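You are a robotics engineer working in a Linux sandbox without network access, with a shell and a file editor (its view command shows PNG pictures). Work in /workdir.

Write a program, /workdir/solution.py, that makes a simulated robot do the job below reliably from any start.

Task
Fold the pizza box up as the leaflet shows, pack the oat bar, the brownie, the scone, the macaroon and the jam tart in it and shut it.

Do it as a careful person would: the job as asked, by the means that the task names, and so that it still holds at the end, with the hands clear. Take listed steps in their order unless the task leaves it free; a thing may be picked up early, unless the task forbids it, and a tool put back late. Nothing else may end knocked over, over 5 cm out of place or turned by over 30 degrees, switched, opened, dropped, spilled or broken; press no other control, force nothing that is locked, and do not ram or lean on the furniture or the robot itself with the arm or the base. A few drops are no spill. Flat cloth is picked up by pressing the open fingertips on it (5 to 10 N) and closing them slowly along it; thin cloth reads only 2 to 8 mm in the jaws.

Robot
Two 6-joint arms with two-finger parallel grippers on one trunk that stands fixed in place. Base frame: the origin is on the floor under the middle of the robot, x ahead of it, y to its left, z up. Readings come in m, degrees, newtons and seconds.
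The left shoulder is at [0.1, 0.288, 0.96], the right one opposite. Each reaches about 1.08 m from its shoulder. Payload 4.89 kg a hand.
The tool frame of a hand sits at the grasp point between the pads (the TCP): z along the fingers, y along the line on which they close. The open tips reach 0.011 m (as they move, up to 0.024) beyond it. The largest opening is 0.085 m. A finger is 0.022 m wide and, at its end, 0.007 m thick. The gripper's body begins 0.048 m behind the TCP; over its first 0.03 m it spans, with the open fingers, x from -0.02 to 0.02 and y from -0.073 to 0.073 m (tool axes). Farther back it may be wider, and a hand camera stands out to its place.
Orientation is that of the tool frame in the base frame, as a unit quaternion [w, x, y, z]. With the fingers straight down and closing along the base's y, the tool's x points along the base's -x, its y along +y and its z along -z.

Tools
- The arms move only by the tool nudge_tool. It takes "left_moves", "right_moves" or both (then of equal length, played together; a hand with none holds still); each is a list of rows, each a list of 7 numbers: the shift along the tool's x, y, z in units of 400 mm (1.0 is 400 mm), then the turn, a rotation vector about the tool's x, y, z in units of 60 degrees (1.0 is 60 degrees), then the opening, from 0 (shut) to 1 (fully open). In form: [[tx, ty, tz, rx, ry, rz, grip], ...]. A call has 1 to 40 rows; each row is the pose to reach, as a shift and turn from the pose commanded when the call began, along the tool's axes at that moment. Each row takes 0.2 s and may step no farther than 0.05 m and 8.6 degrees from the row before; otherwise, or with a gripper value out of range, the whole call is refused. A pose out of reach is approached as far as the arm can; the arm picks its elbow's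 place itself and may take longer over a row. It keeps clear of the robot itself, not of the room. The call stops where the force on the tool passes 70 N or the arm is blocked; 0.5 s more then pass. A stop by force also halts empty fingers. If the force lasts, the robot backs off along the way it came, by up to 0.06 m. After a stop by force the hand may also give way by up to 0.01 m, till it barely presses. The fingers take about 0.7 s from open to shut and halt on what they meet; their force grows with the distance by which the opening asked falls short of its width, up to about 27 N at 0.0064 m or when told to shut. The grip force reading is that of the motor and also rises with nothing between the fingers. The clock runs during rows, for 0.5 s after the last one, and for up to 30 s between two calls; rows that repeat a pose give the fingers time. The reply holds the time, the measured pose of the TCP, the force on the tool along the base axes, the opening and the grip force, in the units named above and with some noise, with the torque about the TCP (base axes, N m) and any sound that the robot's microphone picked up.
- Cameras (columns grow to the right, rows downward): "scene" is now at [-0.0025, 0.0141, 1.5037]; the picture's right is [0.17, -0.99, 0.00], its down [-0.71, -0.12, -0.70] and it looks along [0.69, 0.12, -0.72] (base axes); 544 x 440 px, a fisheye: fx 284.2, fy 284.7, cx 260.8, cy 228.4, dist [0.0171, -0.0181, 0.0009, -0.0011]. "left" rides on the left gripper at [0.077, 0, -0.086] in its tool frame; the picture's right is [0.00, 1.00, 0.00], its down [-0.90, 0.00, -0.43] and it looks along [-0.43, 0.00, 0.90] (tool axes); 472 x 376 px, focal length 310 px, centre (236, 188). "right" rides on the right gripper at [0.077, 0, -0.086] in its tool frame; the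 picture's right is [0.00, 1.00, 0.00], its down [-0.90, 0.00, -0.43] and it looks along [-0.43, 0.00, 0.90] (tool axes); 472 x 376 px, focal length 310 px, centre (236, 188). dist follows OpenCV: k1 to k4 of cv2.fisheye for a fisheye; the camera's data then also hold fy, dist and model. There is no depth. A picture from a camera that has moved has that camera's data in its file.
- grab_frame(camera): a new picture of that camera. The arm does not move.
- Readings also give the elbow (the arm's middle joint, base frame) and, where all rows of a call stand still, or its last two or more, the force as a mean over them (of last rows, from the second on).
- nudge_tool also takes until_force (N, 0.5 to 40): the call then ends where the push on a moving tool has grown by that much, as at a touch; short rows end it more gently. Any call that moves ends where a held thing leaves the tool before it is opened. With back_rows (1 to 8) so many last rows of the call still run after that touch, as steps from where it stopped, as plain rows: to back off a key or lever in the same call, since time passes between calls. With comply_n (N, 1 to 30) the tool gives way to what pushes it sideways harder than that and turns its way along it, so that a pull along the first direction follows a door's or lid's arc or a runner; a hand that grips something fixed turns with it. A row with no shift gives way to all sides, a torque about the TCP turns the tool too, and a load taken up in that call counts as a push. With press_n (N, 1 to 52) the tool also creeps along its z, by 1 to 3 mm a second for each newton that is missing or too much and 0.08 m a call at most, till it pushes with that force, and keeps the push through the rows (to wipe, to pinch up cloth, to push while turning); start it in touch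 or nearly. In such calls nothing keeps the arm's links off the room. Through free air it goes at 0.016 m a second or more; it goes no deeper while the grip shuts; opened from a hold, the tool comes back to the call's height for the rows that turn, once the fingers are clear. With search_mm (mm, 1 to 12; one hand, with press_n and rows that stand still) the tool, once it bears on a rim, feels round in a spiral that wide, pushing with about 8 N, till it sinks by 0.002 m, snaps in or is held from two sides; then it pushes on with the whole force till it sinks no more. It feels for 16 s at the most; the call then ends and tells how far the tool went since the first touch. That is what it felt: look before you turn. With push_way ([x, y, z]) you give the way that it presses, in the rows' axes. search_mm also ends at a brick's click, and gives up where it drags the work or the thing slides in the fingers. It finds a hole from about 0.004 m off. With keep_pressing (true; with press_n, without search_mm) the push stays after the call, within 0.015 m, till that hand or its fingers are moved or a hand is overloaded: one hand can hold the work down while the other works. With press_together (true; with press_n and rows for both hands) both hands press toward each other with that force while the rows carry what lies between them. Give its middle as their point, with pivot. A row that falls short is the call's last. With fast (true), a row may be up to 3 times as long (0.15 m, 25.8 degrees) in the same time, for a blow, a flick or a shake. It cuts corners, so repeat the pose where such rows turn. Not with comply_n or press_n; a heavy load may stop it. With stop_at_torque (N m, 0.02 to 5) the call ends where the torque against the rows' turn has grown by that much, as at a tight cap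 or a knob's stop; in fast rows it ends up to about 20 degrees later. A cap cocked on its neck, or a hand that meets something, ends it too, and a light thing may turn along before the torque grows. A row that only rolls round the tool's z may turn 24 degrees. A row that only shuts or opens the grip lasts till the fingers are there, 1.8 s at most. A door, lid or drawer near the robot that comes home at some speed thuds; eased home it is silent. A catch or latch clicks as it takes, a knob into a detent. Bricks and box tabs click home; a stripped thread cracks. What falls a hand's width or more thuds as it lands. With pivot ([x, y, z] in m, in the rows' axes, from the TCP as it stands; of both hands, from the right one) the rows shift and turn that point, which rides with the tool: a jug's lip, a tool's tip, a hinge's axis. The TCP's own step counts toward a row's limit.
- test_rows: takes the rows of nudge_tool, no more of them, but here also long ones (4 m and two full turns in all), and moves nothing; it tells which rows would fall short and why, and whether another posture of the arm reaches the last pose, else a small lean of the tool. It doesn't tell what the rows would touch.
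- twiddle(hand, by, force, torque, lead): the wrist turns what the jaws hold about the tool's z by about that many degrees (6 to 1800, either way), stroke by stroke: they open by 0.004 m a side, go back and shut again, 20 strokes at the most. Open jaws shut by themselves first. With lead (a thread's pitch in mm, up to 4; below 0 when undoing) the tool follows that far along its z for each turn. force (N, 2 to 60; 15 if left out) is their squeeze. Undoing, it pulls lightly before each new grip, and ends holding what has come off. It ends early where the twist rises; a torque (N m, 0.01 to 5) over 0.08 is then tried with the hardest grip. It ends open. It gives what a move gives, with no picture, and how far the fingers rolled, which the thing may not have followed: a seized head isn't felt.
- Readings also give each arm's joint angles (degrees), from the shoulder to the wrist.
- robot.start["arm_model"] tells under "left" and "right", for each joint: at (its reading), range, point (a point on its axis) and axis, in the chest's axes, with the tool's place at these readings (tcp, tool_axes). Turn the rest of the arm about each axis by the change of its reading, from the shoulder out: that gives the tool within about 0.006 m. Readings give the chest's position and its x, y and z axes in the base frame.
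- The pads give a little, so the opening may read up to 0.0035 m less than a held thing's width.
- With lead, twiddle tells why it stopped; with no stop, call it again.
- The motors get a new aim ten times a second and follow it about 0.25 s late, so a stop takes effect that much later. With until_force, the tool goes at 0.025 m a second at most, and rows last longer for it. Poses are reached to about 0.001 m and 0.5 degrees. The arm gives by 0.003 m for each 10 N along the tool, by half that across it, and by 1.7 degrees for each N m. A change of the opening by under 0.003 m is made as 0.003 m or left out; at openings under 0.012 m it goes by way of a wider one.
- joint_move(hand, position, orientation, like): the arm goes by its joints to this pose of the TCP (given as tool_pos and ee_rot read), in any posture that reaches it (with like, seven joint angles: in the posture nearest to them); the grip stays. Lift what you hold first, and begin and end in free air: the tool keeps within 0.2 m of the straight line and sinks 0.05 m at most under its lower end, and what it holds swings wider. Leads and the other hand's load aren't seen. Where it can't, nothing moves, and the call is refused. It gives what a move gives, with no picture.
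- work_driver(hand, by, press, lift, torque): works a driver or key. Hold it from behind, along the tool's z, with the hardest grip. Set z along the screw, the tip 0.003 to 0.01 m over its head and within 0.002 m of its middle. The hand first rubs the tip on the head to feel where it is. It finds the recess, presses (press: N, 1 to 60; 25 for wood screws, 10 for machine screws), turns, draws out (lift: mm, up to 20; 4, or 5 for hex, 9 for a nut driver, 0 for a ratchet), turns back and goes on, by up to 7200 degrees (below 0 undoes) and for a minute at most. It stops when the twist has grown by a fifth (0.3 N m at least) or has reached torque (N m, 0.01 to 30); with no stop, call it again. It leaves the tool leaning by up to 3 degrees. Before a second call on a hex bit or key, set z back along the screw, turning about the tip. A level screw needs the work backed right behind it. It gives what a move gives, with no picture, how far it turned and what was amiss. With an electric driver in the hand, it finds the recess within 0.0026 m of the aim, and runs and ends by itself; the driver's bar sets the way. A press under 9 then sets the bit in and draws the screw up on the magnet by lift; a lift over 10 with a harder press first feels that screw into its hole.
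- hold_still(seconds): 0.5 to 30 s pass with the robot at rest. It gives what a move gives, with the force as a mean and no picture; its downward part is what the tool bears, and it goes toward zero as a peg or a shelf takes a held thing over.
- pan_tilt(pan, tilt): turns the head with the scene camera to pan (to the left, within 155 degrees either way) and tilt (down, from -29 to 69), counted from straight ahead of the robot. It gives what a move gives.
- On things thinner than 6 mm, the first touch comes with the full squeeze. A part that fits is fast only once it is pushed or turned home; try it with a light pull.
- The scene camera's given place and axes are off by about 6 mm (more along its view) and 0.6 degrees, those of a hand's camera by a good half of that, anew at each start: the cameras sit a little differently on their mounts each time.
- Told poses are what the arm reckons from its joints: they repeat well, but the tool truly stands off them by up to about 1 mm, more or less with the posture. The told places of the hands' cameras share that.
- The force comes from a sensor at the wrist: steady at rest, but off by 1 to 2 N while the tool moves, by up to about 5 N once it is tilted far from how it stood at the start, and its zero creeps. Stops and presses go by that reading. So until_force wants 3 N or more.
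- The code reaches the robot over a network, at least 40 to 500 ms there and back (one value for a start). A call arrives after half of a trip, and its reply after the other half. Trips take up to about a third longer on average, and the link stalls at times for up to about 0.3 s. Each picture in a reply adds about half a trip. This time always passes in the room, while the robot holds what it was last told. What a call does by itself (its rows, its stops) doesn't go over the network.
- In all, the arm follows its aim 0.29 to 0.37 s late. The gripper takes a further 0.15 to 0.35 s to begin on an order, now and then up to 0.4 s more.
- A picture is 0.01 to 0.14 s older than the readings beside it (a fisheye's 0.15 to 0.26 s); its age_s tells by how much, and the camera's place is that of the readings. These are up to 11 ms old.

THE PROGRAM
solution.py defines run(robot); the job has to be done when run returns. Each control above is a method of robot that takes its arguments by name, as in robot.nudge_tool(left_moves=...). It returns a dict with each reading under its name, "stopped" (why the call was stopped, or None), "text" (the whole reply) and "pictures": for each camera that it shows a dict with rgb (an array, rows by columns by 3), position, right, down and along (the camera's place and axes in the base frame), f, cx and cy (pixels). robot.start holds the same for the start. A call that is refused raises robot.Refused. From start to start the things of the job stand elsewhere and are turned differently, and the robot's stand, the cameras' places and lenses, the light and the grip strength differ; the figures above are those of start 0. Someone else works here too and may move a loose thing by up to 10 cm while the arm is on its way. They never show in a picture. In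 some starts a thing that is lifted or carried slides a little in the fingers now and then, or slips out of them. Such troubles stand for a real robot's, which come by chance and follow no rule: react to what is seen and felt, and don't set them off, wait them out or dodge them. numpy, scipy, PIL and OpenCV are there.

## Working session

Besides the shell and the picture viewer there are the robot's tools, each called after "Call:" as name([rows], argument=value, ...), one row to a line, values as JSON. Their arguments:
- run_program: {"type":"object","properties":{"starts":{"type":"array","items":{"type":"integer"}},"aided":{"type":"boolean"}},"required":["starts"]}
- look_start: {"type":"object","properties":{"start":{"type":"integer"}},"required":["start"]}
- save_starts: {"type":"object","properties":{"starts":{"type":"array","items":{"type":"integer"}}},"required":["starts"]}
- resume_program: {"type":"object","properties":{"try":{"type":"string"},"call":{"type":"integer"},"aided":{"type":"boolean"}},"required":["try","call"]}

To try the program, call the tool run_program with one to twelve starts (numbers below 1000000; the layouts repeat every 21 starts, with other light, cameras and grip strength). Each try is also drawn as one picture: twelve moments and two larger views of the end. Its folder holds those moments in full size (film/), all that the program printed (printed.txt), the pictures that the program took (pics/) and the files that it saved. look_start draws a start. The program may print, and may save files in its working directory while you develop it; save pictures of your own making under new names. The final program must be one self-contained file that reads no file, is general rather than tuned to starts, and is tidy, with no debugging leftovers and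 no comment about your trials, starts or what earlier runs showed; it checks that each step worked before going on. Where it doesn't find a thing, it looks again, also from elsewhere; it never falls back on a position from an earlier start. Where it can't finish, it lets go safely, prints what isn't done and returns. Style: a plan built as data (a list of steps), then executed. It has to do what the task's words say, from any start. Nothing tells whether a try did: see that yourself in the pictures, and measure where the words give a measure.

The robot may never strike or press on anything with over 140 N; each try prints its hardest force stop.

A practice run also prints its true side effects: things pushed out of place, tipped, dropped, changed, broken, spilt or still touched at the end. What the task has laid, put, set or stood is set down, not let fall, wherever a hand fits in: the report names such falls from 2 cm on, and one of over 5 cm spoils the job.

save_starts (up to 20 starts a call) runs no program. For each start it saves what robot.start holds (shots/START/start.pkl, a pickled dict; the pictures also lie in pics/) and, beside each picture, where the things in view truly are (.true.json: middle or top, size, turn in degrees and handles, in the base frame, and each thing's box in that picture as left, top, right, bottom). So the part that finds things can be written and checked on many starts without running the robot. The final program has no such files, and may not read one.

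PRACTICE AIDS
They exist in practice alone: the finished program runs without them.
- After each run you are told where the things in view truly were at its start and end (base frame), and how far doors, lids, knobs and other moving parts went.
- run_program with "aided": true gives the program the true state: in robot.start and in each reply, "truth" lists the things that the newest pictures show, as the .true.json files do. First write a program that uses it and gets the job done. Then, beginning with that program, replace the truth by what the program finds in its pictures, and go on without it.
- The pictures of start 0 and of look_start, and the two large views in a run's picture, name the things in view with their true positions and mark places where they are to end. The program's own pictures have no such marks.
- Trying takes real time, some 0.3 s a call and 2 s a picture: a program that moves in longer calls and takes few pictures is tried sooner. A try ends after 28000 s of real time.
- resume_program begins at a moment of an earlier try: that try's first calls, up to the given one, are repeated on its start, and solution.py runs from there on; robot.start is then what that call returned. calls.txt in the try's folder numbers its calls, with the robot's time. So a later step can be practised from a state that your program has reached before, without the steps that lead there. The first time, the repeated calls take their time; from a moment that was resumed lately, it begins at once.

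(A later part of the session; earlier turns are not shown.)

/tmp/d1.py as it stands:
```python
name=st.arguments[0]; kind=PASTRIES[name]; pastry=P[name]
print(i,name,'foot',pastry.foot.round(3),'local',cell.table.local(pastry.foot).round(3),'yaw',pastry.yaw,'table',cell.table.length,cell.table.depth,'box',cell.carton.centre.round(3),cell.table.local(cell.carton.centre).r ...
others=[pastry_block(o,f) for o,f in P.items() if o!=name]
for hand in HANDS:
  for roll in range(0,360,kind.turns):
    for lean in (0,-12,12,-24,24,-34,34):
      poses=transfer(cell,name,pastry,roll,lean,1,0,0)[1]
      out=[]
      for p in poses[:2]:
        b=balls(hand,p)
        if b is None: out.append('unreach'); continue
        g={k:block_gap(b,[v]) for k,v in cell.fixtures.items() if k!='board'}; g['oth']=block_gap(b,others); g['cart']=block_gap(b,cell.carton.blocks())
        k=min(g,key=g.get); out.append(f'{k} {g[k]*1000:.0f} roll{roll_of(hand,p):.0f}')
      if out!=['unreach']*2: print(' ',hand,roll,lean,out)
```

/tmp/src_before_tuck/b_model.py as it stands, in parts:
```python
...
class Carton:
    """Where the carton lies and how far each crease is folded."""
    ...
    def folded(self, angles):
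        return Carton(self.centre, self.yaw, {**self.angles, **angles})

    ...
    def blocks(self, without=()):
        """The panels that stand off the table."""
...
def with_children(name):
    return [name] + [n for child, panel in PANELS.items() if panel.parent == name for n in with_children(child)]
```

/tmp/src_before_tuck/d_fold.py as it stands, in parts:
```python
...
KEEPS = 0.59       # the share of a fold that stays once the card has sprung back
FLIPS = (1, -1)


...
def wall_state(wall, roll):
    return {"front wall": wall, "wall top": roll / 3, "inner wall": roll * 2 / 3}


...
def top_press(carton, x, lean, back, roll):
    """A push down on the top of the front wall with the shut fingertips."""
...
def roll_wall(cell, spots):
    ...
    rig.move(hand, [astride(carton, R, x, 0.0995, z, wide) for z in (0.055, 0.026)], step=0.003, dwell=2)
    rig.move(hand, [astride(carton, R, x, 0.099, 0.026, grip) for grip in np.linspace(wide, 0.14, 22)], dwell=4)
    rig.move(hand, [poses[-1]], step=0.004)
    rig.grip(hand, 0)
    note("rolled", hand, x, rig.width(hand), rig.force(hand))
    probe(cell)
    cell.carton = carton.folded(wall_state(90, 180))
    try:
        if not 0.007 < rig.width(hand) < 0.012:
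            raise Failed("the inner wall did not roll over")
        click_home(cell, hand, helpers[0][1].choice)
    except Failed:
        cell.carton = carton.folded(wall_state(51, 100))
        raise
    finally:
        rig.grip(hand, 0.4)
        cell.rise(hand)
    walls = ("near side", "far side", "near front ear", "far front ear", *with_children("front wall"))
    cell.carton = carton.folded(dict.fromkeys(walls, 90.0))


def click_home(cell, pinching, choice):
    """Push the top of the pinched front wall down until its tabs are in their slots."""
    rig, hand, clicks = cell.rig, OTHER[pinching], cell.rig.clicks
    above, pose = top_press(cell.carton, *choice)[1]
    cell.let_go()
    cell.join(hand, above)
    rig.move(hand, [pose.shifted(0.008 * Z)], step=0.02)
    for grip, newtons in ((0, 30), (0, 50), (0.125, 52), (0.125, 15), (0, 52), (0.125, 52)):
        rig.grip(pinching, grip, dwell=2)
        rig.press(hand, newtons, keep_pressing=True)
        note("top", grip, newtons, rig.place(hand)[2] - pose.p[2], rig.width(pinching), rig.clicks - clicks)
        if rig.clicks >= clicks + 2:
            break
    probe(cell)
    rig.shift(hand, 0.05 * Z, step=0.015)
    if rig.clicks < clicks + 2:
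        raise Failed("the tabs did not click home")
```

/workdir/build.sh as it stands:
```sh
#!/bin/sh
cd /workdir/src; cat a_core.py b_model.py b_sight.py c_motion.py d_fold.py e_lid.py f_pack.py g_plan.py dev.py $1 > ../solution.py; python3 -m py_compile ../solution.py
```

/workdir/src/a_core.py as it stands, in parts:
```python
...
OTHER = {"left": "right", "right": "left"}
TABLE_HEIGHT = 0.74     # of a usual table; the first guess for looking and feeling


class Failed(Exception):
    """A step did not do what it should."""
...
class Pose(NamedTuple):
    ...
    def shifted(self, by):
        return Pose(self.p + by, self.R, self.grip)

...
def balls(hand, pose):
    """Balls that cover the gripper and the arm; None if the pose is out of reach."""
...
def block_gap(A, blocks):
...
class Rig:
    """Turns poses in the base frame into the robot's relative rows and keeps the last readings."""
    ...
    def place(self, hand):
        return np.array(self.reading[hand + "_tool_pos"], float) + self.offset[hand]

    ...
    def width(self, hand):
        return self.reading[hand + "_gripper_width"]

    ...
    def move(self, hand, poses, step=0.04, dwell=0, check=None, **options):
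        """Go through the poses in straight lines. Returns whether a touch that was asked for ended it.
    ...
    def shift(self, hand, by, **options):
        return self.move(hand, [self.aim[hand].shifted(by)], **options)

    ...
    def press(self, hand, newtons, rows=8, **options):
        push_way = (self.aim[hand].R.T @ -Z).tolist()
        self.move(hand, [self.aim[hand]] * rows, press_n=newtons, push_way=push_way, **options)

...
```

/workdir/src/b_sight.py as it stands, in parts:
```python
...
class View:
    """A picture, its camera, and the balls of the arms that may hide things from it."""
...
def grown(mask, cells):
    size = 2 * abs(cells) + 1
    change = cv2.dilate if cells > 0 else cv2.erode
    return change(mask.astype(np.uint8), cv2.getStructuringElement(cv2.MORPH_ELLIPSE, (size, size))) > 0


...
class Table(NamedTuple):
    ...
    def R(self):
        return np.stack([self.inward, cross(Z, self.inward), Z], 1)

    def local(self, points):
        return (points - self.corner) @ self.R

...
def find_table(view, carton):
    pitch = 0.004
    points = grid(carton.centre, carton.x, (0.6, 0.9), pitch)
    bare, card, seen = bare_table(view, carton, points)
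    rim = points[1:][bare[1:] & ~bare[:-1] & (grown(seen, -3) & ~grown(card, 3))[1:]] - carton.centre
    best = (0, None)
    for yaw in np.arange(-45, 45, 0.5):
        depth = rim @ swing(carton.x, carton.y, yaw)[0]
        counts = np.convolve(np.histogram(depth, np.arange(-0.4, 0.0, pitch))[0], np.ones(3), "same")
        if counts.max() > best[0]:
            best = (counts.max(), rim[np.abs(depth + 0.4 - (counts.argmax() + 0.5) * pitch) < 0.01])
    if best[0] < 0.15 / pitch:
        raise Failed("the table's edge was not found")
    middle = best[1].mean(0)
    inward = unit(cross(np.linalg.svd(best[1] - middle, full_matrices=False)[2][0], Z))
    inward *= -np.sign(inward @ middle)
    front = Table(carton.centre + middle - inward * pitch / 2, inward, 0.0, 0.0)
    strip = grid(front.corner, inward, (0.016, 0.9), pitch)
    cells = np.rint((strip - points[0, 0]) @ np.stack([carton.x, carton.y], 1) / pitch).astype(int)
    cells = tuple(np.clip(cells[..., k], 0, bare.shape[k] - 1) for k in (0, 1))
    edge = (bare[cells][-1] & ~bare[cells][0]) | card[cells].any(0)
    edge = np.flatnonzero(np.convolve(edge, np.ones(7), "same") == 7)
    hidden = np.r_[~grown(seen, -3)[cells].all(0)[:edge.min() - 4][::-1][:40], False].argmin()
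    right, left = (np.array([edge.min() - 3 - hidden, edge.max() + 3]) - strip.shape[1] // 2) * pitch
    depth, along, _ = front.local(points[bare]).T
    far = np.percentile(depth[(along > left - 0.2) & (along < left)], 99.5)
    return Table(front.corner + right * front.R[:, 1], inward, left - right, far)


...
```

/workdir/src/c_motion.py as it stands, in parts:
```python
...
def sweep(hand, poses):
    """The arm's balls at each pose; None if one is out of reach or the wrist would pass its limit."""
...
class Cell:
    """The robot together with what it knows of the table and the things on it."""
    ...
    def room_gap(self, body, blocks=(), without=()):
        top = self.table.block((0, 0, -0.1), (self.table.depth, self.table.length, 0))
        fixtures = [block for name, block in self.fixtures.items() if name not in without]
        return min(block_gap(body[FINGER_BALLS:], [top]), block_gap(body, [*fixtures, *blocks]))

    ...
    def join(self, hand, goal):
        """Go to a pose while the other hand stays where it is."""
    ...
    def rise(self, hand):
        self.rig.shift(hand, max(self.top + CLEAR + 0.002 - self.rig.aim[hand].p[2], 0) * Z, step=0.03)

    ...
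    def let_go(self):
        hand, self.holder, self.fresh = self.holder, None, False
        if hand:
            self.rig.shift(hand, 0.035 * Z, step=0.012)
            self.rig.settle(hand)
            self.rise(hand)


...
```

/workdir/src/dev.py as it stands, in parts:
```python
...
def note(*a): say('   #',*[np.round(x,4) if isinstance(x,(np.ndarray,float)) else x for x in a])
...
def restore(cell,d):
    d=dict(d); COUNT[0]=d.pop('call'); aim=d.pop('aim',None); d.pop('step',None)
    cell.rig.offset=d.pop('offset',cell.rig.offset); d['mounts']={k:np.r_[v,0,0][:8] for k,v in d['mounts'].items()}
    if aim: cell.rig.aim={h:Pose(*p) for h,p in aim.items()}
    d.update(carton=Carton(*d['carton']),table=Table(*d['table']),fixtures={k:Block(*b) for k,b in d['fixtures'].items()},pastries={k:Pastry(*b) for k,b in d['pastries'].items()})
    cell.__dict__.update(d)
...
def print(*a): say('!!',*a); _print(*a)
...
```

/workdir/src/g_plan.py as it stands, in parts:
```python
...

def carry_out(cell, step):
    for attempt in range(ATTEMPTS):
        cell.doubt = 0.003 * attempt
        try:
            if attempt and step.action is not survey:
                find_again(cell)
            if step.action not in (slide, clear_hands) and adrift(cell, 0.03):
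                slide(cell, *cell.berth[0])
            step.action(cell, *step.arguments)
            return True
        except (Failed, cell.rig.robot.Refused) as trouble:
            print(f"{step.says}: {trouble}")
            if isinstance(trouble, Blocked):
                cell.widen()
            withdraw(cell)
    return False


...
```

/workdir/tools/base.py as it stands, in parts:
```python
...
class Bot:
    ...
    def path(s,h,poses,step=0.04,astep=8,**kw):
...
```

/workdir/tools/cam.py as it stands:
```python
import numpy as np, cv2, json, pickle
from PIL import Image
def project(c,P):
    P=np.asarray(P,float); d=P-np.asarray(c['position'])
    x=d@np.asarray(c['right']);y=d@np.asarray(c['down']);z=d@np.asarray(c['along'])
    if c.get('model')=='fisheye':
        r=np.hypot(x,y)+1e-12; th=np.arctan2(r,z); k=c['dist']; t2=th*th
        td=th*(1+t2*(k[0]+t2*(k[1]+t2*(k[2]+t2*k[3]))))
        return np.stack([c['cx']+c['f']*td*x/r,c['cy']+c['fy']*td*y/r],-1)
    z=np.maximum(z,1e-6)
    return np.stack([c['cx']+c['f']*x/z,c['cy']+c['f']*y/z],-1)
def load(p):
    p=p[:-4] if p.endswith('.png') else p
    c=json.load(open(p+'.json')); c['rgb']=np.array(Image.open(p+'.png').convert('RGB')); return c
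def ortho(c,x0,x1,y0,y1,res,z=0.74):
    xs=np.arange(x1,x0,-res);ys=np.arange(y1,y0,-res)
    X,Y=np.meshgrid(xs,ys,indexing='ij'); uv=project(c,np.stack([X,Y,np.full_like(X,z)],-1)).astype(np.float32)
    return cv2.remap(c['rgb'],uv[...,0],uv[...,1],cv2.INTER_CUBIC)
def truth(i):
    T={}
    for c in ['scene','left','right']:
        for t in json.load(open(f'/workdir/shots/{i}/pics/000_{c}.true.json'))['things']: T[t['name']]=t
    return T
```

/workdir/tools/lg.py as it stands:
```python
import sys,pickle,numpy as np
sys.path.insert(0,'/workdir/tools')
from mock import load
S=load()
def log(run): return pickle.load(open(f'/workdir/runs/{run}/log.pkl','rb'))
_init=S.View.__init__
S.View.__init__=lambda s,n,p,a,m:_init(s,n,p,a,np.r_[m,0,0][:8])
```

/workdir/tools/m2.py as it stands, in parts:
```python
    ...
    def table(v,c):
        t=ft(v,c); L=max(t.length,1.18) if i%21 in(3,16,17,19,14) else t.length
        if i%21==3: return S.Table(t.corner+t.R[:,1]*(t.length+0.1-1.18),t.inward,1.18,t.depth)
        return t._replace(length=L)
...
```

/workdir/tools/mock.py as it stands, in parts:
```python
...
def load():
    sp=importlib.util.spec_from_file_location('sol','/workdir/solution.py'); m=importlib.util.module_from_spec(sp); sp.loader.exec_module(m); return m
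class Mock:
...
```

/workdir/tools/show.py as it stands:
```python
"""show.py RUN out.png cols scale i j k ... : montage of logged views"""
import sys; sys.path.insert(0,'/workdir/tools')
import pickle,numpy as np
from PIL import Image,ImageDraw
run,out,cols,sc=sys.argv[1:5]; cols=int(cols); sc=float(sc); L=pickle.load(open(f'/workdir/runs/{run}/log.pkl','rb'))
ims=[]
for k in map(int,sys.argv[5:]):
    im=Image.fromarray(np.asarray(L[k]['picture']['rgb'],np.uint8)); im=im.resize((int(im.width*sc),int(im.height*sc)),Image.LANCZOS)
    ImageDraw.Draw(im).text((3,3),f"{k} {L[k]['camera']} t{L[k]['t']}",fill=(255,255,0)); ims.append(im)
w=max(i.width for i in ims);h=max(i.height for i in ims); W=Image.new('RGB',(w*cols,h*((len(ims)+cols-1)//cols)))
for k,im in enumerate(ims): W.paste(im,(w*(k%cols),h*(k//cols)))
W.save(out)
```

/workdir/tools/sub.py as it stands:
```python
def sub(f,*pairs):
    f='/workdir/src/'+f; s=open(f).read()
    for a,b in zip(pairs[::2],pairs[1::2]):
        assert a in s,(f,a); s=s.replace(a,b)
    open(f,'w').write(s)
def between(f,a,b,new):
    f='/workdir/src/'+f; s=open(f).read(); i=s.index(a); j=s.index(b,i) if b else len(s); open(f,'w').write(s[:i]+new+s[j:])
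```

```bash
cd /workdir && ./build.sh && python3 tools/d1.py 051_start119 'fold the near back' 2>&1 | cut -c1-220; sed -n '/== draw the/,/== fold the near back/p' runs/051_start119/trace.txt | grep 'look\|==\|!!' | cut -c1-150
```

```text
[ 0.49871903 -0.49111376  0.73945045] -45.71600871714142 {'near side': 82, 'near front ear': 87, 'far side': 81, 'far front ear': 87} Table(corner=array([ 0.2179684 , -0.59108073,  0.73945045]), inward=array([ 0.70018185
trunk [-0.666  0.165 -0.439] [0.3  0.55 0.5 ] 0.0
left wall [-0.25   1.111  0.25 ] [1.25  0.249 0.95 ] 0.0
right wall [-0.25  -0.295  0.25 ] [1.25  0.205 0.95 ] 0.0
right post [ 0.475 -0.25   0.25 ] [0.525 0.25  0.95 ] 0.0
back wall [0.736 0.43  0.25 ] [0.264 0.93  0.95 ] 0.0
leaflet [0.413 0.277 0.16 ] [0.06  0.232 0.16 ] 0.0
board [0.197 0.672 0.018] [0.13  0.086 0.02 ] 0.0
left (1, 0) None [None, None, None, None, None, None, None]
left (1, -8) None [None, None, None, None, None, None, None]
left (1, 8) None [None, None, None, None, None, None, None]
left (1, -16) None [None, None, -153, 172, None, None, 160]
left (1, 16) None [None, None, None, None, None, None, None]
left (-1, 0) None [None, None, None, None, None, None, None]
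left (-1, -8) None [None, None, None, None, None, None, None]
left (-1, 8) None [None, None, None, None, None, None, None]
left (-1, -16) None [None, None, 27, -8, None, None, -20]
left (-1, 16) None [None, None, None, None, None, None, None]
right (1, 0) None [-90, -90, -133, -164, 165, 131, -174]
right (1, -8) None [-82, -82, -127, -162, 163, 126, -174]
right (1, 8) None [-99, None, -138, -166, 167, 136, -175]
right (1, -16) None [-74, -74, -121, None, None, None, None]
right (1, 16) None [-109, None, -144, -168, 169, 141, -176]
right (-1, 0) -0.0374 [90, 90, 47, 16, -15, -49, 6]
right (-1, -8) -0.0184 [98, 98, 53, 18, -17, -54, 6]
right (-1, 8) None [81, None, 42, 14, -13, -44, 5]
right (-1, -16) None [106, 106, 59, None, None, None, None]
right (-1, 16) None [71, None, 36, 12, -11, -39, 4]
== draw the blank to the table's edge
146 348.1 right join<travel<look<slide n40  p[0.5778, -0.5333, 0.9451] F[1.3, 0.6, 0.8] w0.085 g0.0 oF[-2.0, 0.0, 1.0]  
147 350.2 right join<travel<look<slide n6  p[0.574, -0.5348, 0.9608] F[0.5, 0.7, 0.6] w0.085 g0.2 oF[-2.0, 0.0, 1.0]  
148 351.5 hold_still wait<_view<look<slide
149  grab_frame _view<look<slide
     look 14 right ok moved [-0.2  1.2] err [ 0.5 -0.2] -0.2 
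159 382.5 right join<travel<look<slide n14  p[0.5138, -0.4687, 0.9595] F[0.0, 0.5, 0.8] w0.085 g0.1 oF[0.0, -0.0, 0.0]  
160 383.8 hold_still wait<_view<look<slide
161  grab_frame _view<look<slide
     look 16 right ok moved [-0.4 -0.5] err [ 0.2 -0.8] -0.3 
== fold the far side up
166 409.8 right join<travel<look<together n40  p[0.5439, -0.5139, 0.9535] F[-0.4, 0.1, 1.2] w0.085 g0.0 oF[-3.0, 6.0, 39.0]  
167 410.9 right join<travel<look<together n1  p[0.5472, -0.5139, 0.951] F[-0.2, 0.1, 1.0] w0.085 g0.1 oF[-3.0, 6.0, 39.0]  
168 412.2 hold_still wait<_view<look<together<lift_edge
169  grab_frame _view<look<together<lift_edge<fold_up
     look 17 right ok moved [-0.  -0.7] err [-0.2 -0.8] -0.3 
181 442.8 right join<travel<look<together n21  p[0.5467, -0.5139, 0.9516] F[0.6, 0.2, 0.6] w0.085 g0.1 oF[-2.0, 5.0, 39.0]  
182 444.1 hold_still wait<_view<look<together<push_over
183  grab_frame _view<look<together<push_over<fold_up
     look 18 right ok moved [-0.   0.1] err [-0.7  0.3] -0.5 
189 475.7 right join<travel<look<fold_up n20  p[0.5463, -0.5146, 0.9513] F[-0.1, 0.3, 0.6] w0.0846 g0.0 oF[-2.0, 4.0, 39.0]  
190 477.1 hold_still wait<_view<look<fold_up
191  grab_frame _view<look<fold_up
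     look 19 right ok moved [ 0.7 -0.8] err [ 0.  -0.5] -0.4 {'fs': 81}
== fold the far front ear in
== fold the near front ear in
207 532.3 left join<travel<look<together n16  p[0.3791, -0.3702, 0.8786] F[0.4, -1.3, 1.5] w0.0846 g0.2 oF[-8.0, 1.0, 41.0]  
208 533.6 hold_still wait<_view<look<together<fold_ear
209  grab_frame _view<look<together<fold_ear
     look 20 left ok moved [ 0.3 -0.7] err [ 0.3 -1.7] -0.7 
== fold the near back ear in
```

```bash
cd /workdir && cat > /tmp/d2.py <<'E'
import sys; sys.path.insert(0,'/workdir/tools')
from mock import *
import pickle
S=load(); run,pre=sys.argv[1:3]; i=int(run.split('start')[1])
d=[v for k,v in pickle.load(open(f'/workdir/runs/{run}/snaps.pkl','rb')).items() if k.startswith(pre)][0]
r=Mock(i%21); cell=S.Cell(r); S.restore(cell,d); X,Y,Z=np.eye(3)
print(cell.table, cell.table.local(cell.carton.centre),cell.berth)
def team(self,options,spots,moving,states):
    for o in options:
        bs=S.sweep(o.hand,o.poses)
        if bs:
            print(o.hand,o.choice)
            for b in bs: print('  ',{k:round(S.block_gap(b,[f]),3) for k,f in self.fixtures.items() if S.block_gap(b,[f])<0.02},round(S.block_gap(b,self.carton.blocks(without=moving)),3), round(self.room_gap(b),3))
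    raise SystemExit
S.Cell.team=team
st=[s for s in S.PLAN if s.says.startswith(pre)][0]; st.action(cell,*st.arguments)
E
python3 /tmp/d2.py 051_start119 'fold the near back'; for r in 051_start119 051_start108 051_start121 050_start14; do grep 'table \[' runs/$r/trace.txt; done; python3 tools/show.py 051_start119 view/a.png 2 1.4 1 21
```

```text
Table(corner=array([ 0.2179684 , -0.59108073,  0.73945045]), inward=array([ 0.70018185, -0.71396455,  0.        ]), length=np.float64(0.8600000000000001), depth=np.float64(0.472598191600084)) [1.25203625e-01 2.70441053e-01 2.27432073e-10] (('near side', 0.12300000000000005, 0.245, 0.04, 0.39), array([ 0.49781462, -0.48903057,  0.73945046]), np.float64(-45.65052834031386))
right (-1, 0)
   {'right post': -0.003} 0.165 -0.003
   {'right post': -0.007} 0.144 -0.007
   {'right post': -0.037} 0.139 -0.037
   {'right post': -0.026} 0.136 -0.026
   {'right post': -0.009} 0.14 -0.009
   {'right post': 0.004} 0.141 0.004
   {'right post': -0.02} 0.151 -0.02
right (-1, -8)
   {'right post': -0.016} 0.165 -0.016
   {'right post': -0.017} 0.144 -0.017
   {'right post': -0.018} 0.144 -0.018
   {'right post': -0.018} 0.141 -0.018
   {'right post': -0.018} 0.143 -0.018
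   {'right post': -0.018} 0.144 -0.018
   {'right post': -0.017} 0.152 -0.017
    # err [ 0.4 -0.6] -0.2 top 0.7395 table [ 0.218 -0.591] 0.86 0.473 {'l': [-0.2, 1.6], 'r': [0.2, -1.6]}
    # err [0.9 0.4] -0.1 top 0.7402 table [ 0.226 -0.588] 1.044 0.475 {'l': [0.3, 0.4], 'r': [-0.1, -0.5]}
    # err [-1.   0.2] -0.1 top 0.7399 table [ 0.154 -0.662] 1.156 0.476 {'l': [1.5, 0.3], 'r': [-1.5, -0.3]}
```

View /workdir/view/a.png

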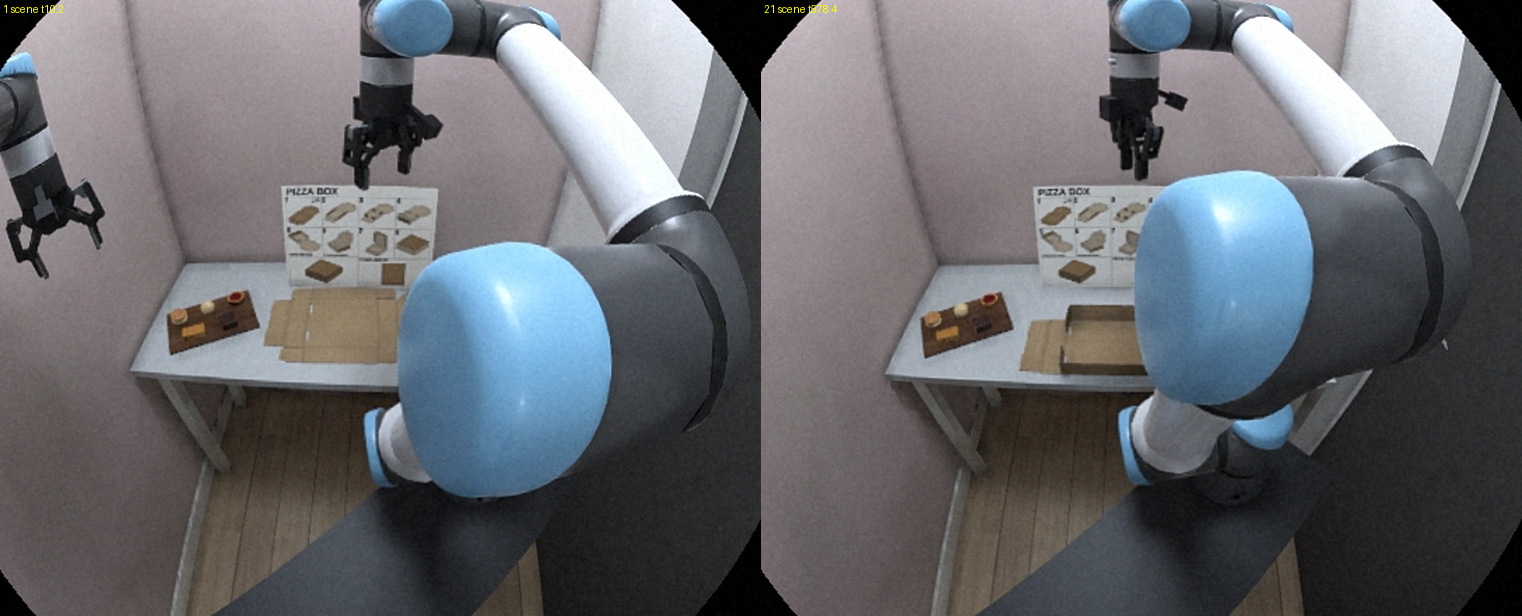

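```bash
cd /workdir && cat > /tmp/tl.py <<'E'
import sys,glob,os; sys.path.insert(0,'/workdir/tools')
from mock import *
from cam import truth
S=load(); X,Y,Z=np.eye(3)
for i in range(21):
    r=Mock(i); T=truth(i)
    arms0=np.vstack([S.balls(h,S.Rig(r).aim[h]) for h in S.HANDS]); scene=S.View('scene',r.start['pictures']['scene'],arms0,np.zeros(8))
    b=T['pizza box']; true=S.Carton([*b['centre'][:2],0.74],(b['yaw'])%360-180)
    t=S.find_table(scene,true); l=t.local(true.centre)
    print(i,'len %.3f depth %.3f'%(t.length,t.depth),'carton',l[:2].round(3),'from left %.3f'%(t.length-l[1]),'inward',round(np.degrees(np.arctan2(t.inward[1],t.inward[0]))), 'left end',(t.corner+t.length*t.R[:,1])[:2].round(2))
E
python3 /tmp/tl.py; grep -H 'table \[' runs/05[123]*/trace.txt | sed 's/runs.//; s/.trace.txt.*table//' | cut -c1-60
```

```text
0 len 1.196 depth 0.480 carton [0.119 0.605] from left 0.591 inward 0 left end [0.63 0.65]
1 len 1.196 depth 0.476 carton [0.125 0.649] from left 0.547 inward 0 left end [0.59 0.62]
2 len 1.196 depth 0.474 carton [0.139 0.615] from left 0.581 inward 1 left end [0.62 0.66]
3 len 0.972 depth 0.478 carton [0.135 0.474] from left 0.498 inward -45 left end [0.88 0.07]
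4 len 1.200 depth 0.481 carton [0.15  0.605] from left 0.595 inward 0 left end [0.64 0.6 ]
5 len 1.200 depth 0.479 carton [0.147 0.579] from left 0.621 inward 0 left end [0.64 0.66]
6 len 1.184 depth 0.471 carton [0.181 0.548] from left 0.636 inward 1 left end [0.59 0.69]
7 len 1.176 depth 0.468 carton [0.154 0.589] from left 0.587 inward -1 left end [0.58 0.61]
8 len 1.192 depth 0.469 carton [0.12  0.646] from left 0.546 inward 1 left end [0.62 0.63]
9 len 1.188 depth 0.465 carton [0.151 0.614] from left 0.574 inward 0 left end [0.63 0.6 ]
10 len 1.184 depth 0.463 carton [0.198 0.54 ] from left 0.644 inward 0 left end [0.56 0.65]
11 len 1.196 depth 0.465 carton [0.15 0.58] from left 0.616 inward 1 left end [0.67 0.59]
12 len 1.168 depth 0.462 carton [0.141 0.59 ] from left 0.578 inward 1 left end [0.57 0.64]
13 len 1.316 depth 0.476 carton [0.151 0.759] from left 0.557 inward 0 left end [0.58 0.64]
14 len 1.212 depth 0.476 carton [0.197 0.644] from left 0.568 inward -45 left end [0.84 0.01]
15 len 1.284 depth 0.467 carton [0.136 0.794] from left 0.490 inward 0 left end [0.63 0.59]
16 len 1.156 depth 0.470 carton [0.195 0.624] from left 0.532 inward -44 left end [0.94 0.14]
17 len 1.160 depth 0.481 carton [0.117 0.616] from left 0.544 inward 0 left end [0.64 0.61]
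18 len 1.184 depth 0.470 carton [0.144 0.547] from left 0.637 inward 0 left end [0.63 0.65]
19 len 1.288 depth 0.480 carton [0.149 0.699] from left 0.589 inward 0 left end [0.62 0.64]
20 len 1.204 depth 0.483 carton [0.131 0.675] from left 0.529 inward -45 left end [0.91 0.09]
051_start105 [ 0.628 -0.54 ] 1.184 0.47 {'l': [-0.8, 0.5], '
051_start106 [ 0.578 -0.592] 1.18 0.47 {'l': [1.2, 0.8], 'r'
051_start108 [ 0.226 -0.588] 1.044 0.475 {'l': [0.3, 0.4], '
051_start110 [ 0.629 -0.601] 1.24 0.478 {'l': [0.8, 0.0], 'r
051_start111 [ 0.578 -0.492] 1.184 0.47 {'l': [1.2, -0.3], '
051_start112 [ 0.579 -0.591] 1.184 0.467 {'l': [0.6, -1.0], 
051_start113 [ 0.627 -0.539] 1.18 0.467 {'l': [0.2, 1.1], 'r
051_start114 [ 0.624 -0.594] 1.196 0.473 {'l': [-0.8, 0.0], 
051_start116 [ 0.678 -0.593] 1.184 0.467 {'l': [-0.6, -0.1],
051_start119 [ 0.218 -0.591] 0.86 0.473 {'l': [-0.2, 1.6], '
051_start121 [ 0.154 -0.662] 1.156 0.476 {'l': [1.5, 0.3], '
051_start125 [ 0.064 -0.755] 1.18 0.475 {'l': [0.3, -0.7], '
052_start0 [ 0.628 -0.542] 1.184 0.471 {'l': [1.1, 0.3], 'r'
052_start1 [ 0.579 -0.595] 1.188 0.466 {'l': [1.1, 0.3], 'r'
052_start10 [ 0.576 -0.541] 1.18 0.468 {'l': [-0.1, 0.4], 'r
052_start105 [ 0.627 -0.54 ] 1.184 0.468 {'l': [-0.7, 0.6], 
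052_start106 [ 0.578 -0.59 ] 1.176 0.468 {'l': [1.0, 0.6], '
052_start110 [ 0.628 -0.601] 1.24 0.477 {'l': [0.8, 0.1], 'r
052_start111 [ 0.578 -0.492] 1.184 0.47 {'l': [1.1, -0.2], '
052_start18 [ 0.628 -0.505] 1.148 0.471 {'l': [0.5, -0.6], '
052_start2 [ 0.629 -0.547] 1.192 0.471 {'l': [-0.2, 0.3], 'r
052_start4 [ 0.626 -0.593] 1.184 0.467 {'l': [1.4, -0.1], 'r
052_start5 [ 0.628 -0.543] 1.184 0.474 {'l': [-0.6, 0.6], 'r
052_start6 [ 0.579 -0.489] 1.172 0.468 {'l': [-1.0, 0.7], 'r
053_start0 [ 0.628 -0.542] 1.184 0.472 {'l': [1.1, 0.4], 'r'
053_start1 [ 0.578 -0.597] 1.188 0.466 {'l': [1.1, 0.3], 'r'
053_start10 [ 0.576 -0.541] 1.18 0.468 {'l': [0.0, 0.5], 'r'
053_start105 [ 0.627 -0.54 ] 1.184 0.47 {'l': [-0.7, 0.6], '
053_start106 [ 0.578 -0.59 ] 1.176 0.469 {'l': [1.1, 0.7], '
053_start110 [ 0.626 -0.602] 1.248 0.476 {'l': [0.8, 0.0], '
053_start111 [ 0.578 -0.492] 1.184 0.47 {'l': [1.2, -0.2], '
053_start18 [ 0.627 -0.504] 1.148 0.472 {'l': [0.5, -0.8], '
053_start2 [ 0.629 -0.541] 1.188 0.47 {'l': [-0.3, 0.3], 'r'
053_start4 [ 0.628 -0.596] 1.188 0.467 {'l': [1.4, -0.1], 'r
053_start5 [ 0.627 -0.541] 1.184 0.475 {'l': [-0.6, 0.5], 'r
053_start6 [ 0.578 -0.49 ] 1.172 0.469 {'l': [-0.9, 0.7], 'r
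```

```bash
cd /workdir && python3 - <<'E'
import sys; sys.path.insert(0,'tools')
from sub import *
sub('b_sight.py','''    hidden = np.r_[~grown(seen, -3)[cells].all(0)[:edge.min() - 4][::-1][:40], False].argmin()
''','''    lacking = max(round(TABLE_LENGTH / pitch) - np.ptp(edge) - 6, 0)
    hidden = np.r_[~grown(seen, -3)[cells].all(0)[:edge.min() - 4][::-1][:lacking], False].argmin()
''')
sub('a_core.py','''looking and feeling
''','''looking and feeling
TABLE_LENGTH = 1.18     # of a usual table; how far it is taken to go on where an arm hides its end
''')
E
./build.sh; cat > /tmp/tl2.py <<'E'
import sys,glob,os; sys.path.insert(0,'/workdir/tools')
from lg import *
for r in sorted(glob.glob('runs/05[12]*'))+sorted(glob.glob('runs/04[27]*')):
    if not os.path.exists(r+'/log.pkl'): continue
    L=log(os.path.basename(r)); ks=[k for k,e in enumerate(L) if e['step'].startswith('find') and e['camera']=='scene']
    if not ks: continue
    e=L[ks[-1]]; nx=[x for x in L if not x['step'].startswith('find')]
    if not nx: continue
    n=nx[0]; mount=[x['mount'] for x in L if x['camera']=='scene'][-1]; mount=np.r_[mount,0,0][:8]
    v=S.View('scene',e['picture'],e['arms'],mount); c=S.Carton(*n['carton']); t=S.find_table(v,c)
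    print(r,int(r.split('start')[1])%21,round(n['table'][2],3),'->',round(t.length,3),t.corner[:2].round(3),(t.corner+t.length*t.R[:,1])[:2].round(2))
E
python3 /tmp/tl2.py
```

```text
runs/051_start105 0 1.184 -> 1.184 [ 0.628 -0.54 ] [0.63 0.64]
runs/051_start106 1 1.18 -> 1.18 [ 0.578 -0.592] [0.58 0.59]
runs/051_start108 3 1.044 -> 1.18 [ 0.13  -0.684] [0.96 0.15]
runs/051_start110 5 1.24 -> 1.24 [ 0.629 -0.601] [0.61 0.64]
runs/051_start111 6 1.184 -> 1.184 [ 0.578 -0.492] [0.57 0.69]
runs/051_start112 7 1.184 -> 1.184 [ 0.579 -0.591] [0.57 0.59]
runs/051_start113 8 1.18 -> 1.18 [ 0.627 -0.539] [0.63 0.64]
runs/051_start114 9 1.196 -> 1.196 [ 0.624 -0.594] [0.63 0.6 ]
runs/051_start116 11 1.184 -> 1.184 [ 0.678 -0.593] [0.68 0.59]
runs/051_start119 14 0.86 -> 1.18 [-0.011 -0.815] [0.83 0.01]
runs/051_start121 16 1.156 -> 1.18 [ 0.137 -0.679] [0.97 0.16]
runs/051_start125 20 1.18 -> 1.18 [ 0.064 -0.755] [0.89 0.08]
runs/052_start0 0 1.184 -> 1.196 [ 0.643 -0.543] [0.63 0.65]
runs/052_start1 1 1.188 -> 1.2 [ 0.596 -0.582] [0.59 0.62]
runs/052_start10 10 1.18 -> 1.18 [ 0.567 -0.529] [0.57 0.65]
runs/052_start105 0 1.184 -> 1.196 [ 0.633 -0.543] [0.62 0.65]
runs/052_start106 1 1.176 -> 1.176 [ 0.59  -0.593] [0.59 0.58]
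runs/052_start110 5 1.24 -> 1.248 [ 0.628 -0.606] [0.62 0.64]
runs/052_start111 6 1.184 -> 1.184 [ 0.588 -0.499] [0.57 0.69]
runs/052_start18 18 1.148 -> 1.148 [ 0.629 -0.505] [0.63 0.64]
runs/052_start2 2 1.192 -> 1.2 [ 0.635 -0.537] [0.63 0.66]
runs/052_start4 4 1.184 -> 1.2 [ 0.645 -0.605] [0.64 0.59]
runs/052_start5 5 1.184 -> 1.192 [ 0.641 -0.541] [0.63 0.65]
runs/052_start6 6 1.172 -> 1.18 [ 0.597 -0.498] [0.58 0.68]
runs/042_start10 10 1.18 -> 1.18 [ 0.577 -0.541] [0.57 0.64]
runs/042_start20 20 1.192 -> 1.192 [ 0.057 -0.762] [0.89 0.09]
runs/047_start2 2 1.188 -> 1.188 [ 0.629 -0.541] [0.62 0.65]
runs/047_start3 3 1.044 -> 1.18 [ 0.132 -0.685] [0.96 0.16]
runs/047_start4 4 1.184 -> 1.184 [ 0.626 -0.596] [0.63 0.59]
runs/047_start5 5 1.184 -> 1.184 [ 0.629 -0.542] [0.62 0.64]
```

```bash
cd /workdir && python3 - <<'E'
import sys; sys.path.insert(0,'tools')
from sub import *
between('d_fold.py','''    try:
        if not 0.007 < rig.width''','','''    try:
        if not 0.007 < rig.width(hand) < 0.012:
            raise Failed("the inner wall did not roll over")
        click_home(cell, hand, helpers[0][1].choice)
    except Failed:
        if rig.clicks < TABS:
            cell.carton = carton.folded(wall_state(51, 100))
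            raise
    finally:
        rig.grip(hand, 0.4)
        cell.rise(hand)
    walls = ("near side", "far side", "near front ear", "far front ear", *with_children("front wall"))
    cell.carton = carton.folded(dict.fromkeys(walls, 90.0))


def click_home(cell, pinching, choice):
    """Push the top of the pinched front wall down, and ease the pinch, until its tabs are in their slots."""
    rig, hand = cell.rig, OTHER[pinching]
    above, pose = top_press(cell.carton, *choice)[1]
    cell.let_go()
    cell.join(hand, above)
    rig.move(hand, [pose.shifted(0.008 * Z)], step=0.02)
    try:
        for grip, newtons in ((0, 30), (0, 50), (0.125, 52), (0.125, 15), (0, 52), (0.125, 52)):
            if rig.clicks < TABS:
                rig.grip(pinching, grip, dwell=2)
            if rig.clicks < TABS:
                rig.press(hand, newtons, keep_pressing=True)
                note("top", grip, newtons, rig.place(hand)[2] - pose.p[2], rig.width(pinching), rig.clicks)
    finally:
        rig.shift(hand, 0.05 * Z, step=0.015)
    if rig.clicks < TABS:
        raise Failed("the tabs did not click home")
''')
sub('d_fold.py','FLIPS = (1, -1)\n','TABS = 2           # on the inner wall; each clicks as it enters its slot\nFLIPS = (1, -1)\n')
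sub('g_plan.py','def carry_out(cell, step):\n','def carry_out(cell, step):\n')
E
grep -h heard runs/051*/trace.txt | grep -v click_home | cut -c1-250 | head; sed -n '/== fold the flap/,/== raise/p' runs/051_start106/trace.txt | grep -v 'hold_still\|grab_frame\|join<\|park<' | cut -c1-230 | head -50
```

```text
== fold the flap up
318 808.5 right lift_edge<fold_up n3  p[0.6518, -0.2507, 0.7706] F[-0.1, 0.0, -0.3] w0.0 g32.8 oF[-4.0, 2.0, 41.0]  
319 810.5 right lift_edge<fold_up n11 {'until_force': 4} p[0.6517, -0.251, 0.767] F[-0.8, -0.8, 1.7] w0.0 g31.0 oF[-3.0, 2.0, 40.0] stopped in row 7 (right hand): the force on the tool changed by as much as was asked; the commande
320 811.6 right lift_edge<fold_up n2  p[0.6518, -0.2509, 0.767] F[-0.9, -0.8, 1.0] w0.0 g31.0 oF[-3.0, 2.0, 40.0]  
321 815.6 right lift_edge<fold_up n16 {'until_force': 4} p[0.6516, -0.2356, 0.7671] F[0.0, -1.0, 0.3] w0.0 g31.0 oF[-3.0, 2.0, 40.0]  
!! fold the flap up: the edge of the flap was not felt
322 821.3 right back_out<withdraw n25  p[0.6515, -0.2513, 0.8197] F[0.1, -0.5, -0.8] w0.0 g33.5 oF[-3.0, 2.0, 41.0]  
323 822.5 right back_out<withdraw n2  p[0.6522, -0.2509, 0.8399] F[-0.2, -0.2, -0.7] w0.0 g33.0 oF[-3.0, 2.0, 40.0]  
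324 823.7 left let_go<withdraw n3  p[0.6465, -0.095, 0.7816] F[0.4, 0.7, -0.2] w0.0424 g0.0 oF[-0.0, -0.0, -1.0] stopped in row 3 (left hand): the held thing left the tool; the commanded pose is now the measured one 
325 825.1 left let_go<withdraw n3  p[0.6469, -0.0947, 0.8067] F[0.5, 0.7, 0.0] w0.0424 g0.0 oF[-0.0, 0.0, -1.0]  
326 826.2 left rise<let_go<withdraw n2  p[0.6467, -0.095, 0.8422] F[0.7, 0.6, -0.2] w0.0424 g0.1 oF[-0.0, -0.0, -1.0]  
329 835.4 pan_tilt head_view<find_again
     look 35 right ok moved [0.7 0.3] err [0.9 0.4] 0.3 
337 856.3 left hold<together<lift_edge<fold_up n17 {'until_force': 8} p[0.6491, -0.0936, 0.7718] F[0.2, 0.4, 0.3] w0.0424 g0.0 oF[-0.0, 0.0, -0.0]  
338 858.6 left press<hold<together<lift_edge n8 {'press_n': 40, 'keep_pressing': True} p[0.6501, -0.0945, 0.7668] F[-6.5, 2.0, 41.0] w0.0451 g9.4 oF[-0.0, -0.0, -0.0]  
     look 36 right ok moved [1.5 8.8] err [2.2 9.3] 0.7 
343 870.1 right lift_edge<fold_up n3  p[0.6504, -0.2499, 0.7701] F[-0.5, 0.2, -0.1] w0.0 g29.3 oF[-7.0, 2.0, 41.0]  
344 872.0 right lift_edge<fold_up n11 {'until_force': 4} p[0.6511, -0.2502, 0.7669] F[-0.4, -0.9, 1.4] w0.0 g30.7 oF[-6.0, 2.0, 41.0] stopped in row 7 (right hand): the force on the tool changed by as much as was asked; the comman
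345 873.1 right lift_edge<fold_up n2  p[0.6506, -0.25, 0.7669] F[0.3, 0.2, 0.9] w0.0 g31.1 oF[-6.0, 2.0, 41.0]  
346 877.1 right lift_edge<fold_up n16 {'until_force': 4} p[0.6504, -0.234, 0.767] F[-0.1, -1.2, 0.9] w0.0 g30.7 oF[-6.0, 1.0, 41.0]  
!! fold the flap up: the edge of the flap was not felt
347 882.8 right back_out<withdraw n25  p[0.651, -0.2514, 0.8197] F[-0.5, -0.2, -0.9] w0.0 g28.9 oF[-5.0, 1.0, 41.0]  
348 884.0 right back_out<withdraw n2  p[0.6503, -0.2509, 0.84] F[-0.6, -0.3, -1.0] w0.0 g29.1 oF[-6.0, 2.0, 41.0]  
349 885.2 left let_go<withdraw n3  p[0.6491, -0.0933, 0.782] F[0.7, 0.4, 0.1] w0.0424 g0.0 oF[-0.0, -0.0, -1.0] stopped in row 3 (left hand): the held thing left the tool; the commanded pose is now the measured one 
350 886.6 left let_go<withdraw n3  p[0.6491, -0.0932, 0.807] F[0.4, 0.1, -0.1] w0.0424 g0.1 oF[-0.0, -0.0, -1.0]  
351 887.7 left rise<let_go<withdraw n2  p[0.6484, -0.0933, 0.8416] F[0.4, 0.4, -0.2] w0.0424 g0.1 oF[-0.0, -0.0, -1.0]  
354 896.9 pan_tilt head_view<find_again
     look 38 right ok moved [ 0.6 -0.3] err [ 0.5 -0.2] 0.4 
362 923.2 left hold<together<lift_edge<fold_up n17 {'until_force': 8} p[0.6395, -0.0542, 0.7719] F[0.2, 1.0, 0.8] w0.0424 g0.0 oF[0.0, 0.0, -1.0]  
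363 925.5 left press<hold<together<lift_edge n8 {'press_n': 40, 'keep_pressing': True} p[0.6396, -0.0541, 0.7665] F[-4.9, 5.9, 39.5] w0.0451 g10.3 oF[0.0, 0.0, -0.0]  
     look 39 right BAD moved [0. 0.] err [0.3 0.2] 0.0 
     look 40 right ok moved [-1.2 -1.3] err [-0.9 -1.1] 0.2 
372 952.0 right lift_edge<fold_up n3  p[0.6472, -0.2609, 0.7699] F[-0.2, 0.0, -0.2] w0.0 g32.7 oF[-3.0, 3.0, 40.0]  
373 954.3 right lift_edge<fold_up n11 {'until_force': 4} p[0.6474, -0.2611, 0.7642] F[0.4, -0.5, 1.3] w0.0 g32.7 oF[-3.0, 3.0, 40.0] stopped in row 9 (right hand): the force on the tool changed by as much as was asked; the command
374 955.5 right lift_edge<fold_up n2  p[0.6475, -0.2609, 0.7646] F[-0.2, -0.3, 0.0] w0.0 g33.1 oF[-3.0, 3.0, 40.0]  
375 958.2 right lift_edge<fold_up n16 {'until_force': 4} p[0.6476, -0.2539, 0.7642] F[0.7, -1.6, 0.4] w0.0 g33.3 oF[-3.0, 3.0, 40.0] stopped in row 11 (right hand): the force on the tool changed by as much as was asked; the comman
376 960.0 right lift_edge<fold_up n5  p[0.6475, -0.2535, 0.7642] F[-3.2, -12.9, 3.9] w0.0 g31.4 oF[-4.0, 4.0, 39.0]  
377 961.3 right lift_edge<fold_up n3  p[0.6474, -0.2533, 0.7642] F[-2.3, -18.9, 4.0] w0.0 g30.8 oF[-4.0, 4.0, 39.0]  
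378 963.1 right along_arc<lift_edge<fold_up n5  p[0.6478, -0.2504, 0.7779] F[-0.5, -19.8, 1.6] w0.0 g31.3 oF[-4.0, 5.0, 40.0]  
   # pried flap right 12.6 18.3
379 966.5 right along_arc<lift_edge<fold_up n13  p[0.6478, -0.2376, 0.7973] F[-4.0, -15.4, 13.1] w0.0 g30.9 oF[-3.0, 4.0, 39.0]  
   # lifted 19.4
380 967.6 right lift_edge<fold_up n2  p[0.6478, -0.2569, 0.7972] F[-0.3, 0.2, -0.3] w0.0 g32.9 oF[-4.0, 5.0, 40.0]  
381 968.9 right rise<lift_edge<fold_up n2  p[0.6472, -0.2576, 0.8428] F[0.2, -0.2, -0.9] w0.0 g32.7 oF[-3.0, 4.0, 40.0]  
     true {'flap': 24}
     look 41 right BAD moved [0. 0.] err [-1.1 -1.6] 0.1 
     look 42 right ok moved [ 0.3 12.8] err [-0.9 11.6] 0.4 
390 1009.1 right push_over<fold_up n35  p[0.6407, -0.1715, 0.7818] F[0.3, -0.1, -0.7] w0.0 g33.1 oF[-3.0, 3.0, 40.0]  
   # pushed flap right 1.0
392 1021.6 right push_over<fold_up n11  p[0.641, -0.2115, 0.7923] F[0.5, 0.7, -1.0] w0.0 g33.0 oF[-3.0, 3.0, 40.0]  
```

```bash
cd /workdir && ./build.sh; cat tools/v1.py; grep -h 'look \|==' runs/051_start106/trace.txt | sed -n '/lay the lid/,/raise the lid/p' | cut -c1-150; for r in runs/051*; do awk -v r=$r '/^==/{s=$0} /look .* ok/{ if (match($0,/err \[[^]]*\]/)) {e=substr($0,RSTART+5,RLENGTH-6); split(e,a," "); if (a[1]*a[1]+a[2]*a[2]>16) print r,s,$0}}' $r/trace.txt; done | cut -c1-200
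```

```text
import sys,time; sys.path.insert(0,'/workdir/tools')
from cam import *
import types
S=types.ModuleType('S'); exec(''.join(open('/workdir/src/'+f).read() for f in('a_core.py','b_model.py','b_sight.py')),S.__dict__)
X,Y,Z=np.eye(3)
class R: pass
ims=[]
for i in map(int,sys.argv[1:]):
    r=R(); r.start=pickle.load(open(f'/workdir/shots/{i}/start.pkl','rb')); rig=S.Rig(r); T=truth(i)
    arms=np.vstack([S.balls(h,rig.aim[h]) for h in S.HANDS]); t0=time.time()
    v=S.View('scene',r.start['pictures']['scene'],arms,np.zeros(8))
    sc,c=S.search_carton(v,S.Carton([0.65,-0.1,0.74],0),0.55,np.arange(-180,180,5)); t1=time.time()
    c,m=S.fit_carton(c,[v],{}); t2=time.time()
    b=T['pizza box']; line=f"{i} sc {sc:.2f} err {((c.centre[:2]-b['centre'][:2])*1000).round(0)} {(c.yaw-b['yaw'])%360-180:.1f} hit {m[0][2].sum()}/{len(m[0][2])}"
    im=r.start['pictures']['scene']['rgb'].copy(); dr=lambda P,col:cv2.polylines(im,[np.round(v.pixels(np.concatenate([np.linspace(a,b,9) for a,b in zip(P,np.roll(P,-1,0))]))).astype(np.int32)],True,col)
    try:
        tb=S.find_table(v,c); line+=f" table {tb.corner[:2].round(3)} {np.degrees(np.arctan2(tb.inward[1],tb.inward[0])):.1f} L{tb.length:.3f} D{tb.depth:.3f}"
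        dr(tb.corner+np.array([[0,0,0],[0,tb.length,0],[tb.depth,tb.length,0],[tb.depth,0,0]])@tb.R.T,(0,255,0))
        bd=S.find_board(v,c,tb); line+=""
        dr(bd.centre+np.array([[1,1,-.5],[1,-1,-.5],[-1,-1,-.5],[-1,1,-.5]])*bd.half@bd.R.T,(255,255,0))
        lf=S.find_leaflet(v,c,tb); q=tb.local(lf.centre); line+=f" leaf {q[0]-lf.half[0]:.3f} fromleft {tb.length-q[1]-lf.half[1]:.3f} w {2*lf.half[1]:.2f}"
        if 'leaflet' in T: q=tb.local(np.array(T['leaflet']['centre'])); line+=f" true {q[0]-.0575:.3f} {tb.length-q[1]-.21:.3f}"
    except S.Failed as e: line+=' '+str(e)
    print(line[:3],line[line.index("table"):]); ims.append(im)
ims+=[ims[0]*0]*(-len(ims)%4)
Image.fromarray(np.vstack([np.hstack(ims[k:k+4]) for k in range(0,len(ims),4)])).save('/workdir/view/a.png')
== lay the lid on the table
     look 28 right ok moved [0.9 0.2] err [-0.1 -1.2] 0.3 {'bw': 0}
== fold the near wing up
     look 29 right ok moved [ 2.2 -0.1] err [ 3.2 -1.3] -0.1 
     look 30 right ok moved [2.9 0.2] err [ 3.2 -1.6] -0.1 
     look 31 right ok moved [0.5 2.4] err [3.4 1.1] -0.5 {'nwg': 90}
== fold the far wing up
     look 32 right ok moved [ 1.1 -3.3] err [ 3.  -1.4] 0.0 
     look 33 right ok moved [-0.4 10.4] err [2.6 9. ] 0.5 {'fwg': 91}
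== fold the flap up
     look 35 right ok moved [0.7 0.3] err [0.9 0.4] 0.3 
     look 36 right ok moved [1.5 8.8] err [2.2 9.3] 0.7 
     look 38 right ok moved [ 0.6 -0.3] err [ 0.5 -0.2] 0.4 
     look 39 right BAD moved [0. 0.] err [0.3 0.2] 0.0 
     look 40 right ok moved [-1.2 -1.3] err [-0.9 -1.1] 0.2 
     look 41 right BAD moved [0. 0.] err [-1.1 -1.6] 0.1 
     look 42 right ok moved [ 0.3 12.8] err [-0.9 11.6] 0.4 
     look 43 right ok moved [  1.5 -11.2] err [-0.1  0.5] 0.3 {'flap': 19}
     look 44 right ok moved [2.2 5.6] err [2.1 6.1] 0.1 {'flap': 85}
== raise the lid
runs/051_start106 == fold the far wing up      look 33 right ok moved [-0.4 10.4] err [2.6 9. ] 0.5 {'fwg': 91}
runs/051_start106 == fold the flap up      look 36 right ok moved [1.5 8.8] err [2.2 9.3] 0.7 
runs/051_start106 == fold the flap up      look 42 right ok moved [ 0.3 12.8] err [-0.9 11.6] 0.4 
runs/051_start106 == fold the flap up      look 44 right ok moved [2.2 5.6] err [2.1 6.1] 0.1 {'flap': 85}
runs/051_start108 == fold the flap up      look 36 right ok moved [4.3 3.6] err [4.4 3.3] -0.2 {'flap': 85}
runs/051_start110 == fold the far wing up      look 33 right ok moved [0.6 5.4] err [1.8 7. ] 0.5 
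runs/051_start110 == fold the far wing up      look 34 right ok moved [ 0.4 -0.6] err [2.2 6.4] 0.5 {'fwg': 89}
runs/051_start112 == roll the front wall over its ears and lock it      look 24 left ok moved [ 3.5 -0.5] err [ -0.1 -30.4] 0.6 
runs/051_start112 == roll the front wall over its ears and lock it      look 25 left ok moved [-0.1  0. ] err [ -0.2 -30.4] 0.6 
runs/051_start112 == roll the front wall over its ears and lock it      look 27 right ok moved [-0.2 -0.3] err [ -0.  -31.5] 0.1 
runs/051_start112 == roll the front wall over its ears and lock it      look 28 left ok moved [1.3 1.1] err [  0.9 -30.4] -0.2 
runs/051_start112 == roll the front wall over its ears and lock it      look 30 left ok moved [ 3.4 -1.6] err [ -1.9 -29.9] 0.3 
runs/051_start112 == roll the front wall over its ears and lock it      look 31 left ok moved [ 3.1 -1.7] err [  0.7 -31.6] -0.1 
runs/051_start112 == roll the front wall over its ears and lock it      look 33 left ok moved [ 3.1 -1.5] err [ -2.3 -29.8] 0.2 
runs/051_start112 == roll the front wall over its ears and lock it      look 34 left ok moved [ 2.9 -2.1] err [  0.4 -31.9] -0.1 
runs/051_start112 == roll the front wall over its ears and lock it      look 36 left ok moved [ 2.9 -3.6] err [ -2.8 -31.8] 0.4 
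runs/051_start112 == roll the front wall over its ears and lock it      look 37 left ok moved [3.7 1.4] err [  0.9 -30.7] -0.1 
runs/051_start113 == fold the near wing up      look 32 right ok moved [1.6 2.2] err [4.1 2.8] -0.3 {'nwg': 68}
runs/051_start113 == fold the near wing up      look 33 right ok moved [-0.5 -0.3] err [3.4 2.7] -0.3 {'nwg': 94}
runs/051_start114 == shut the lid      look 88 right ok moved [ 1.8 -4.1] err [ 1.4 -4.4] -0.3 {'lid': 59, 'bw': 59}
runs/051_start116 == shut the lid      look 85 right ok moved [ 0.9 -4.9] err [ 0.5 -5.3] -0.0 {'lid': 60, 'bw': 59}
runs/051_start116 == shut the lid      look 90 right ok moved [ 0.9 -3.3] err [ 0.6 -4.6] 0.2 {'lid': 47, 'bw': 60}
runs/051_start121 == shut the lid      look 92 right ok moved [-17.2  -9.7] err [-27.  -17.9] -0.7 
runs/051_start121 == shut the lid      look 94 right ok moved [-2. -1.] err [-28.5 -18.8] -0.3 
runs/051_start125 == shut the lid      look 84 right ok moved [-7.7 25.1] err [-5.3 -7.8] -0.7 
runs/051_start125 == shut the lid      look 93 right ok moved [-0.3  5.8] err [-0.3  4.7] 0.1 
```

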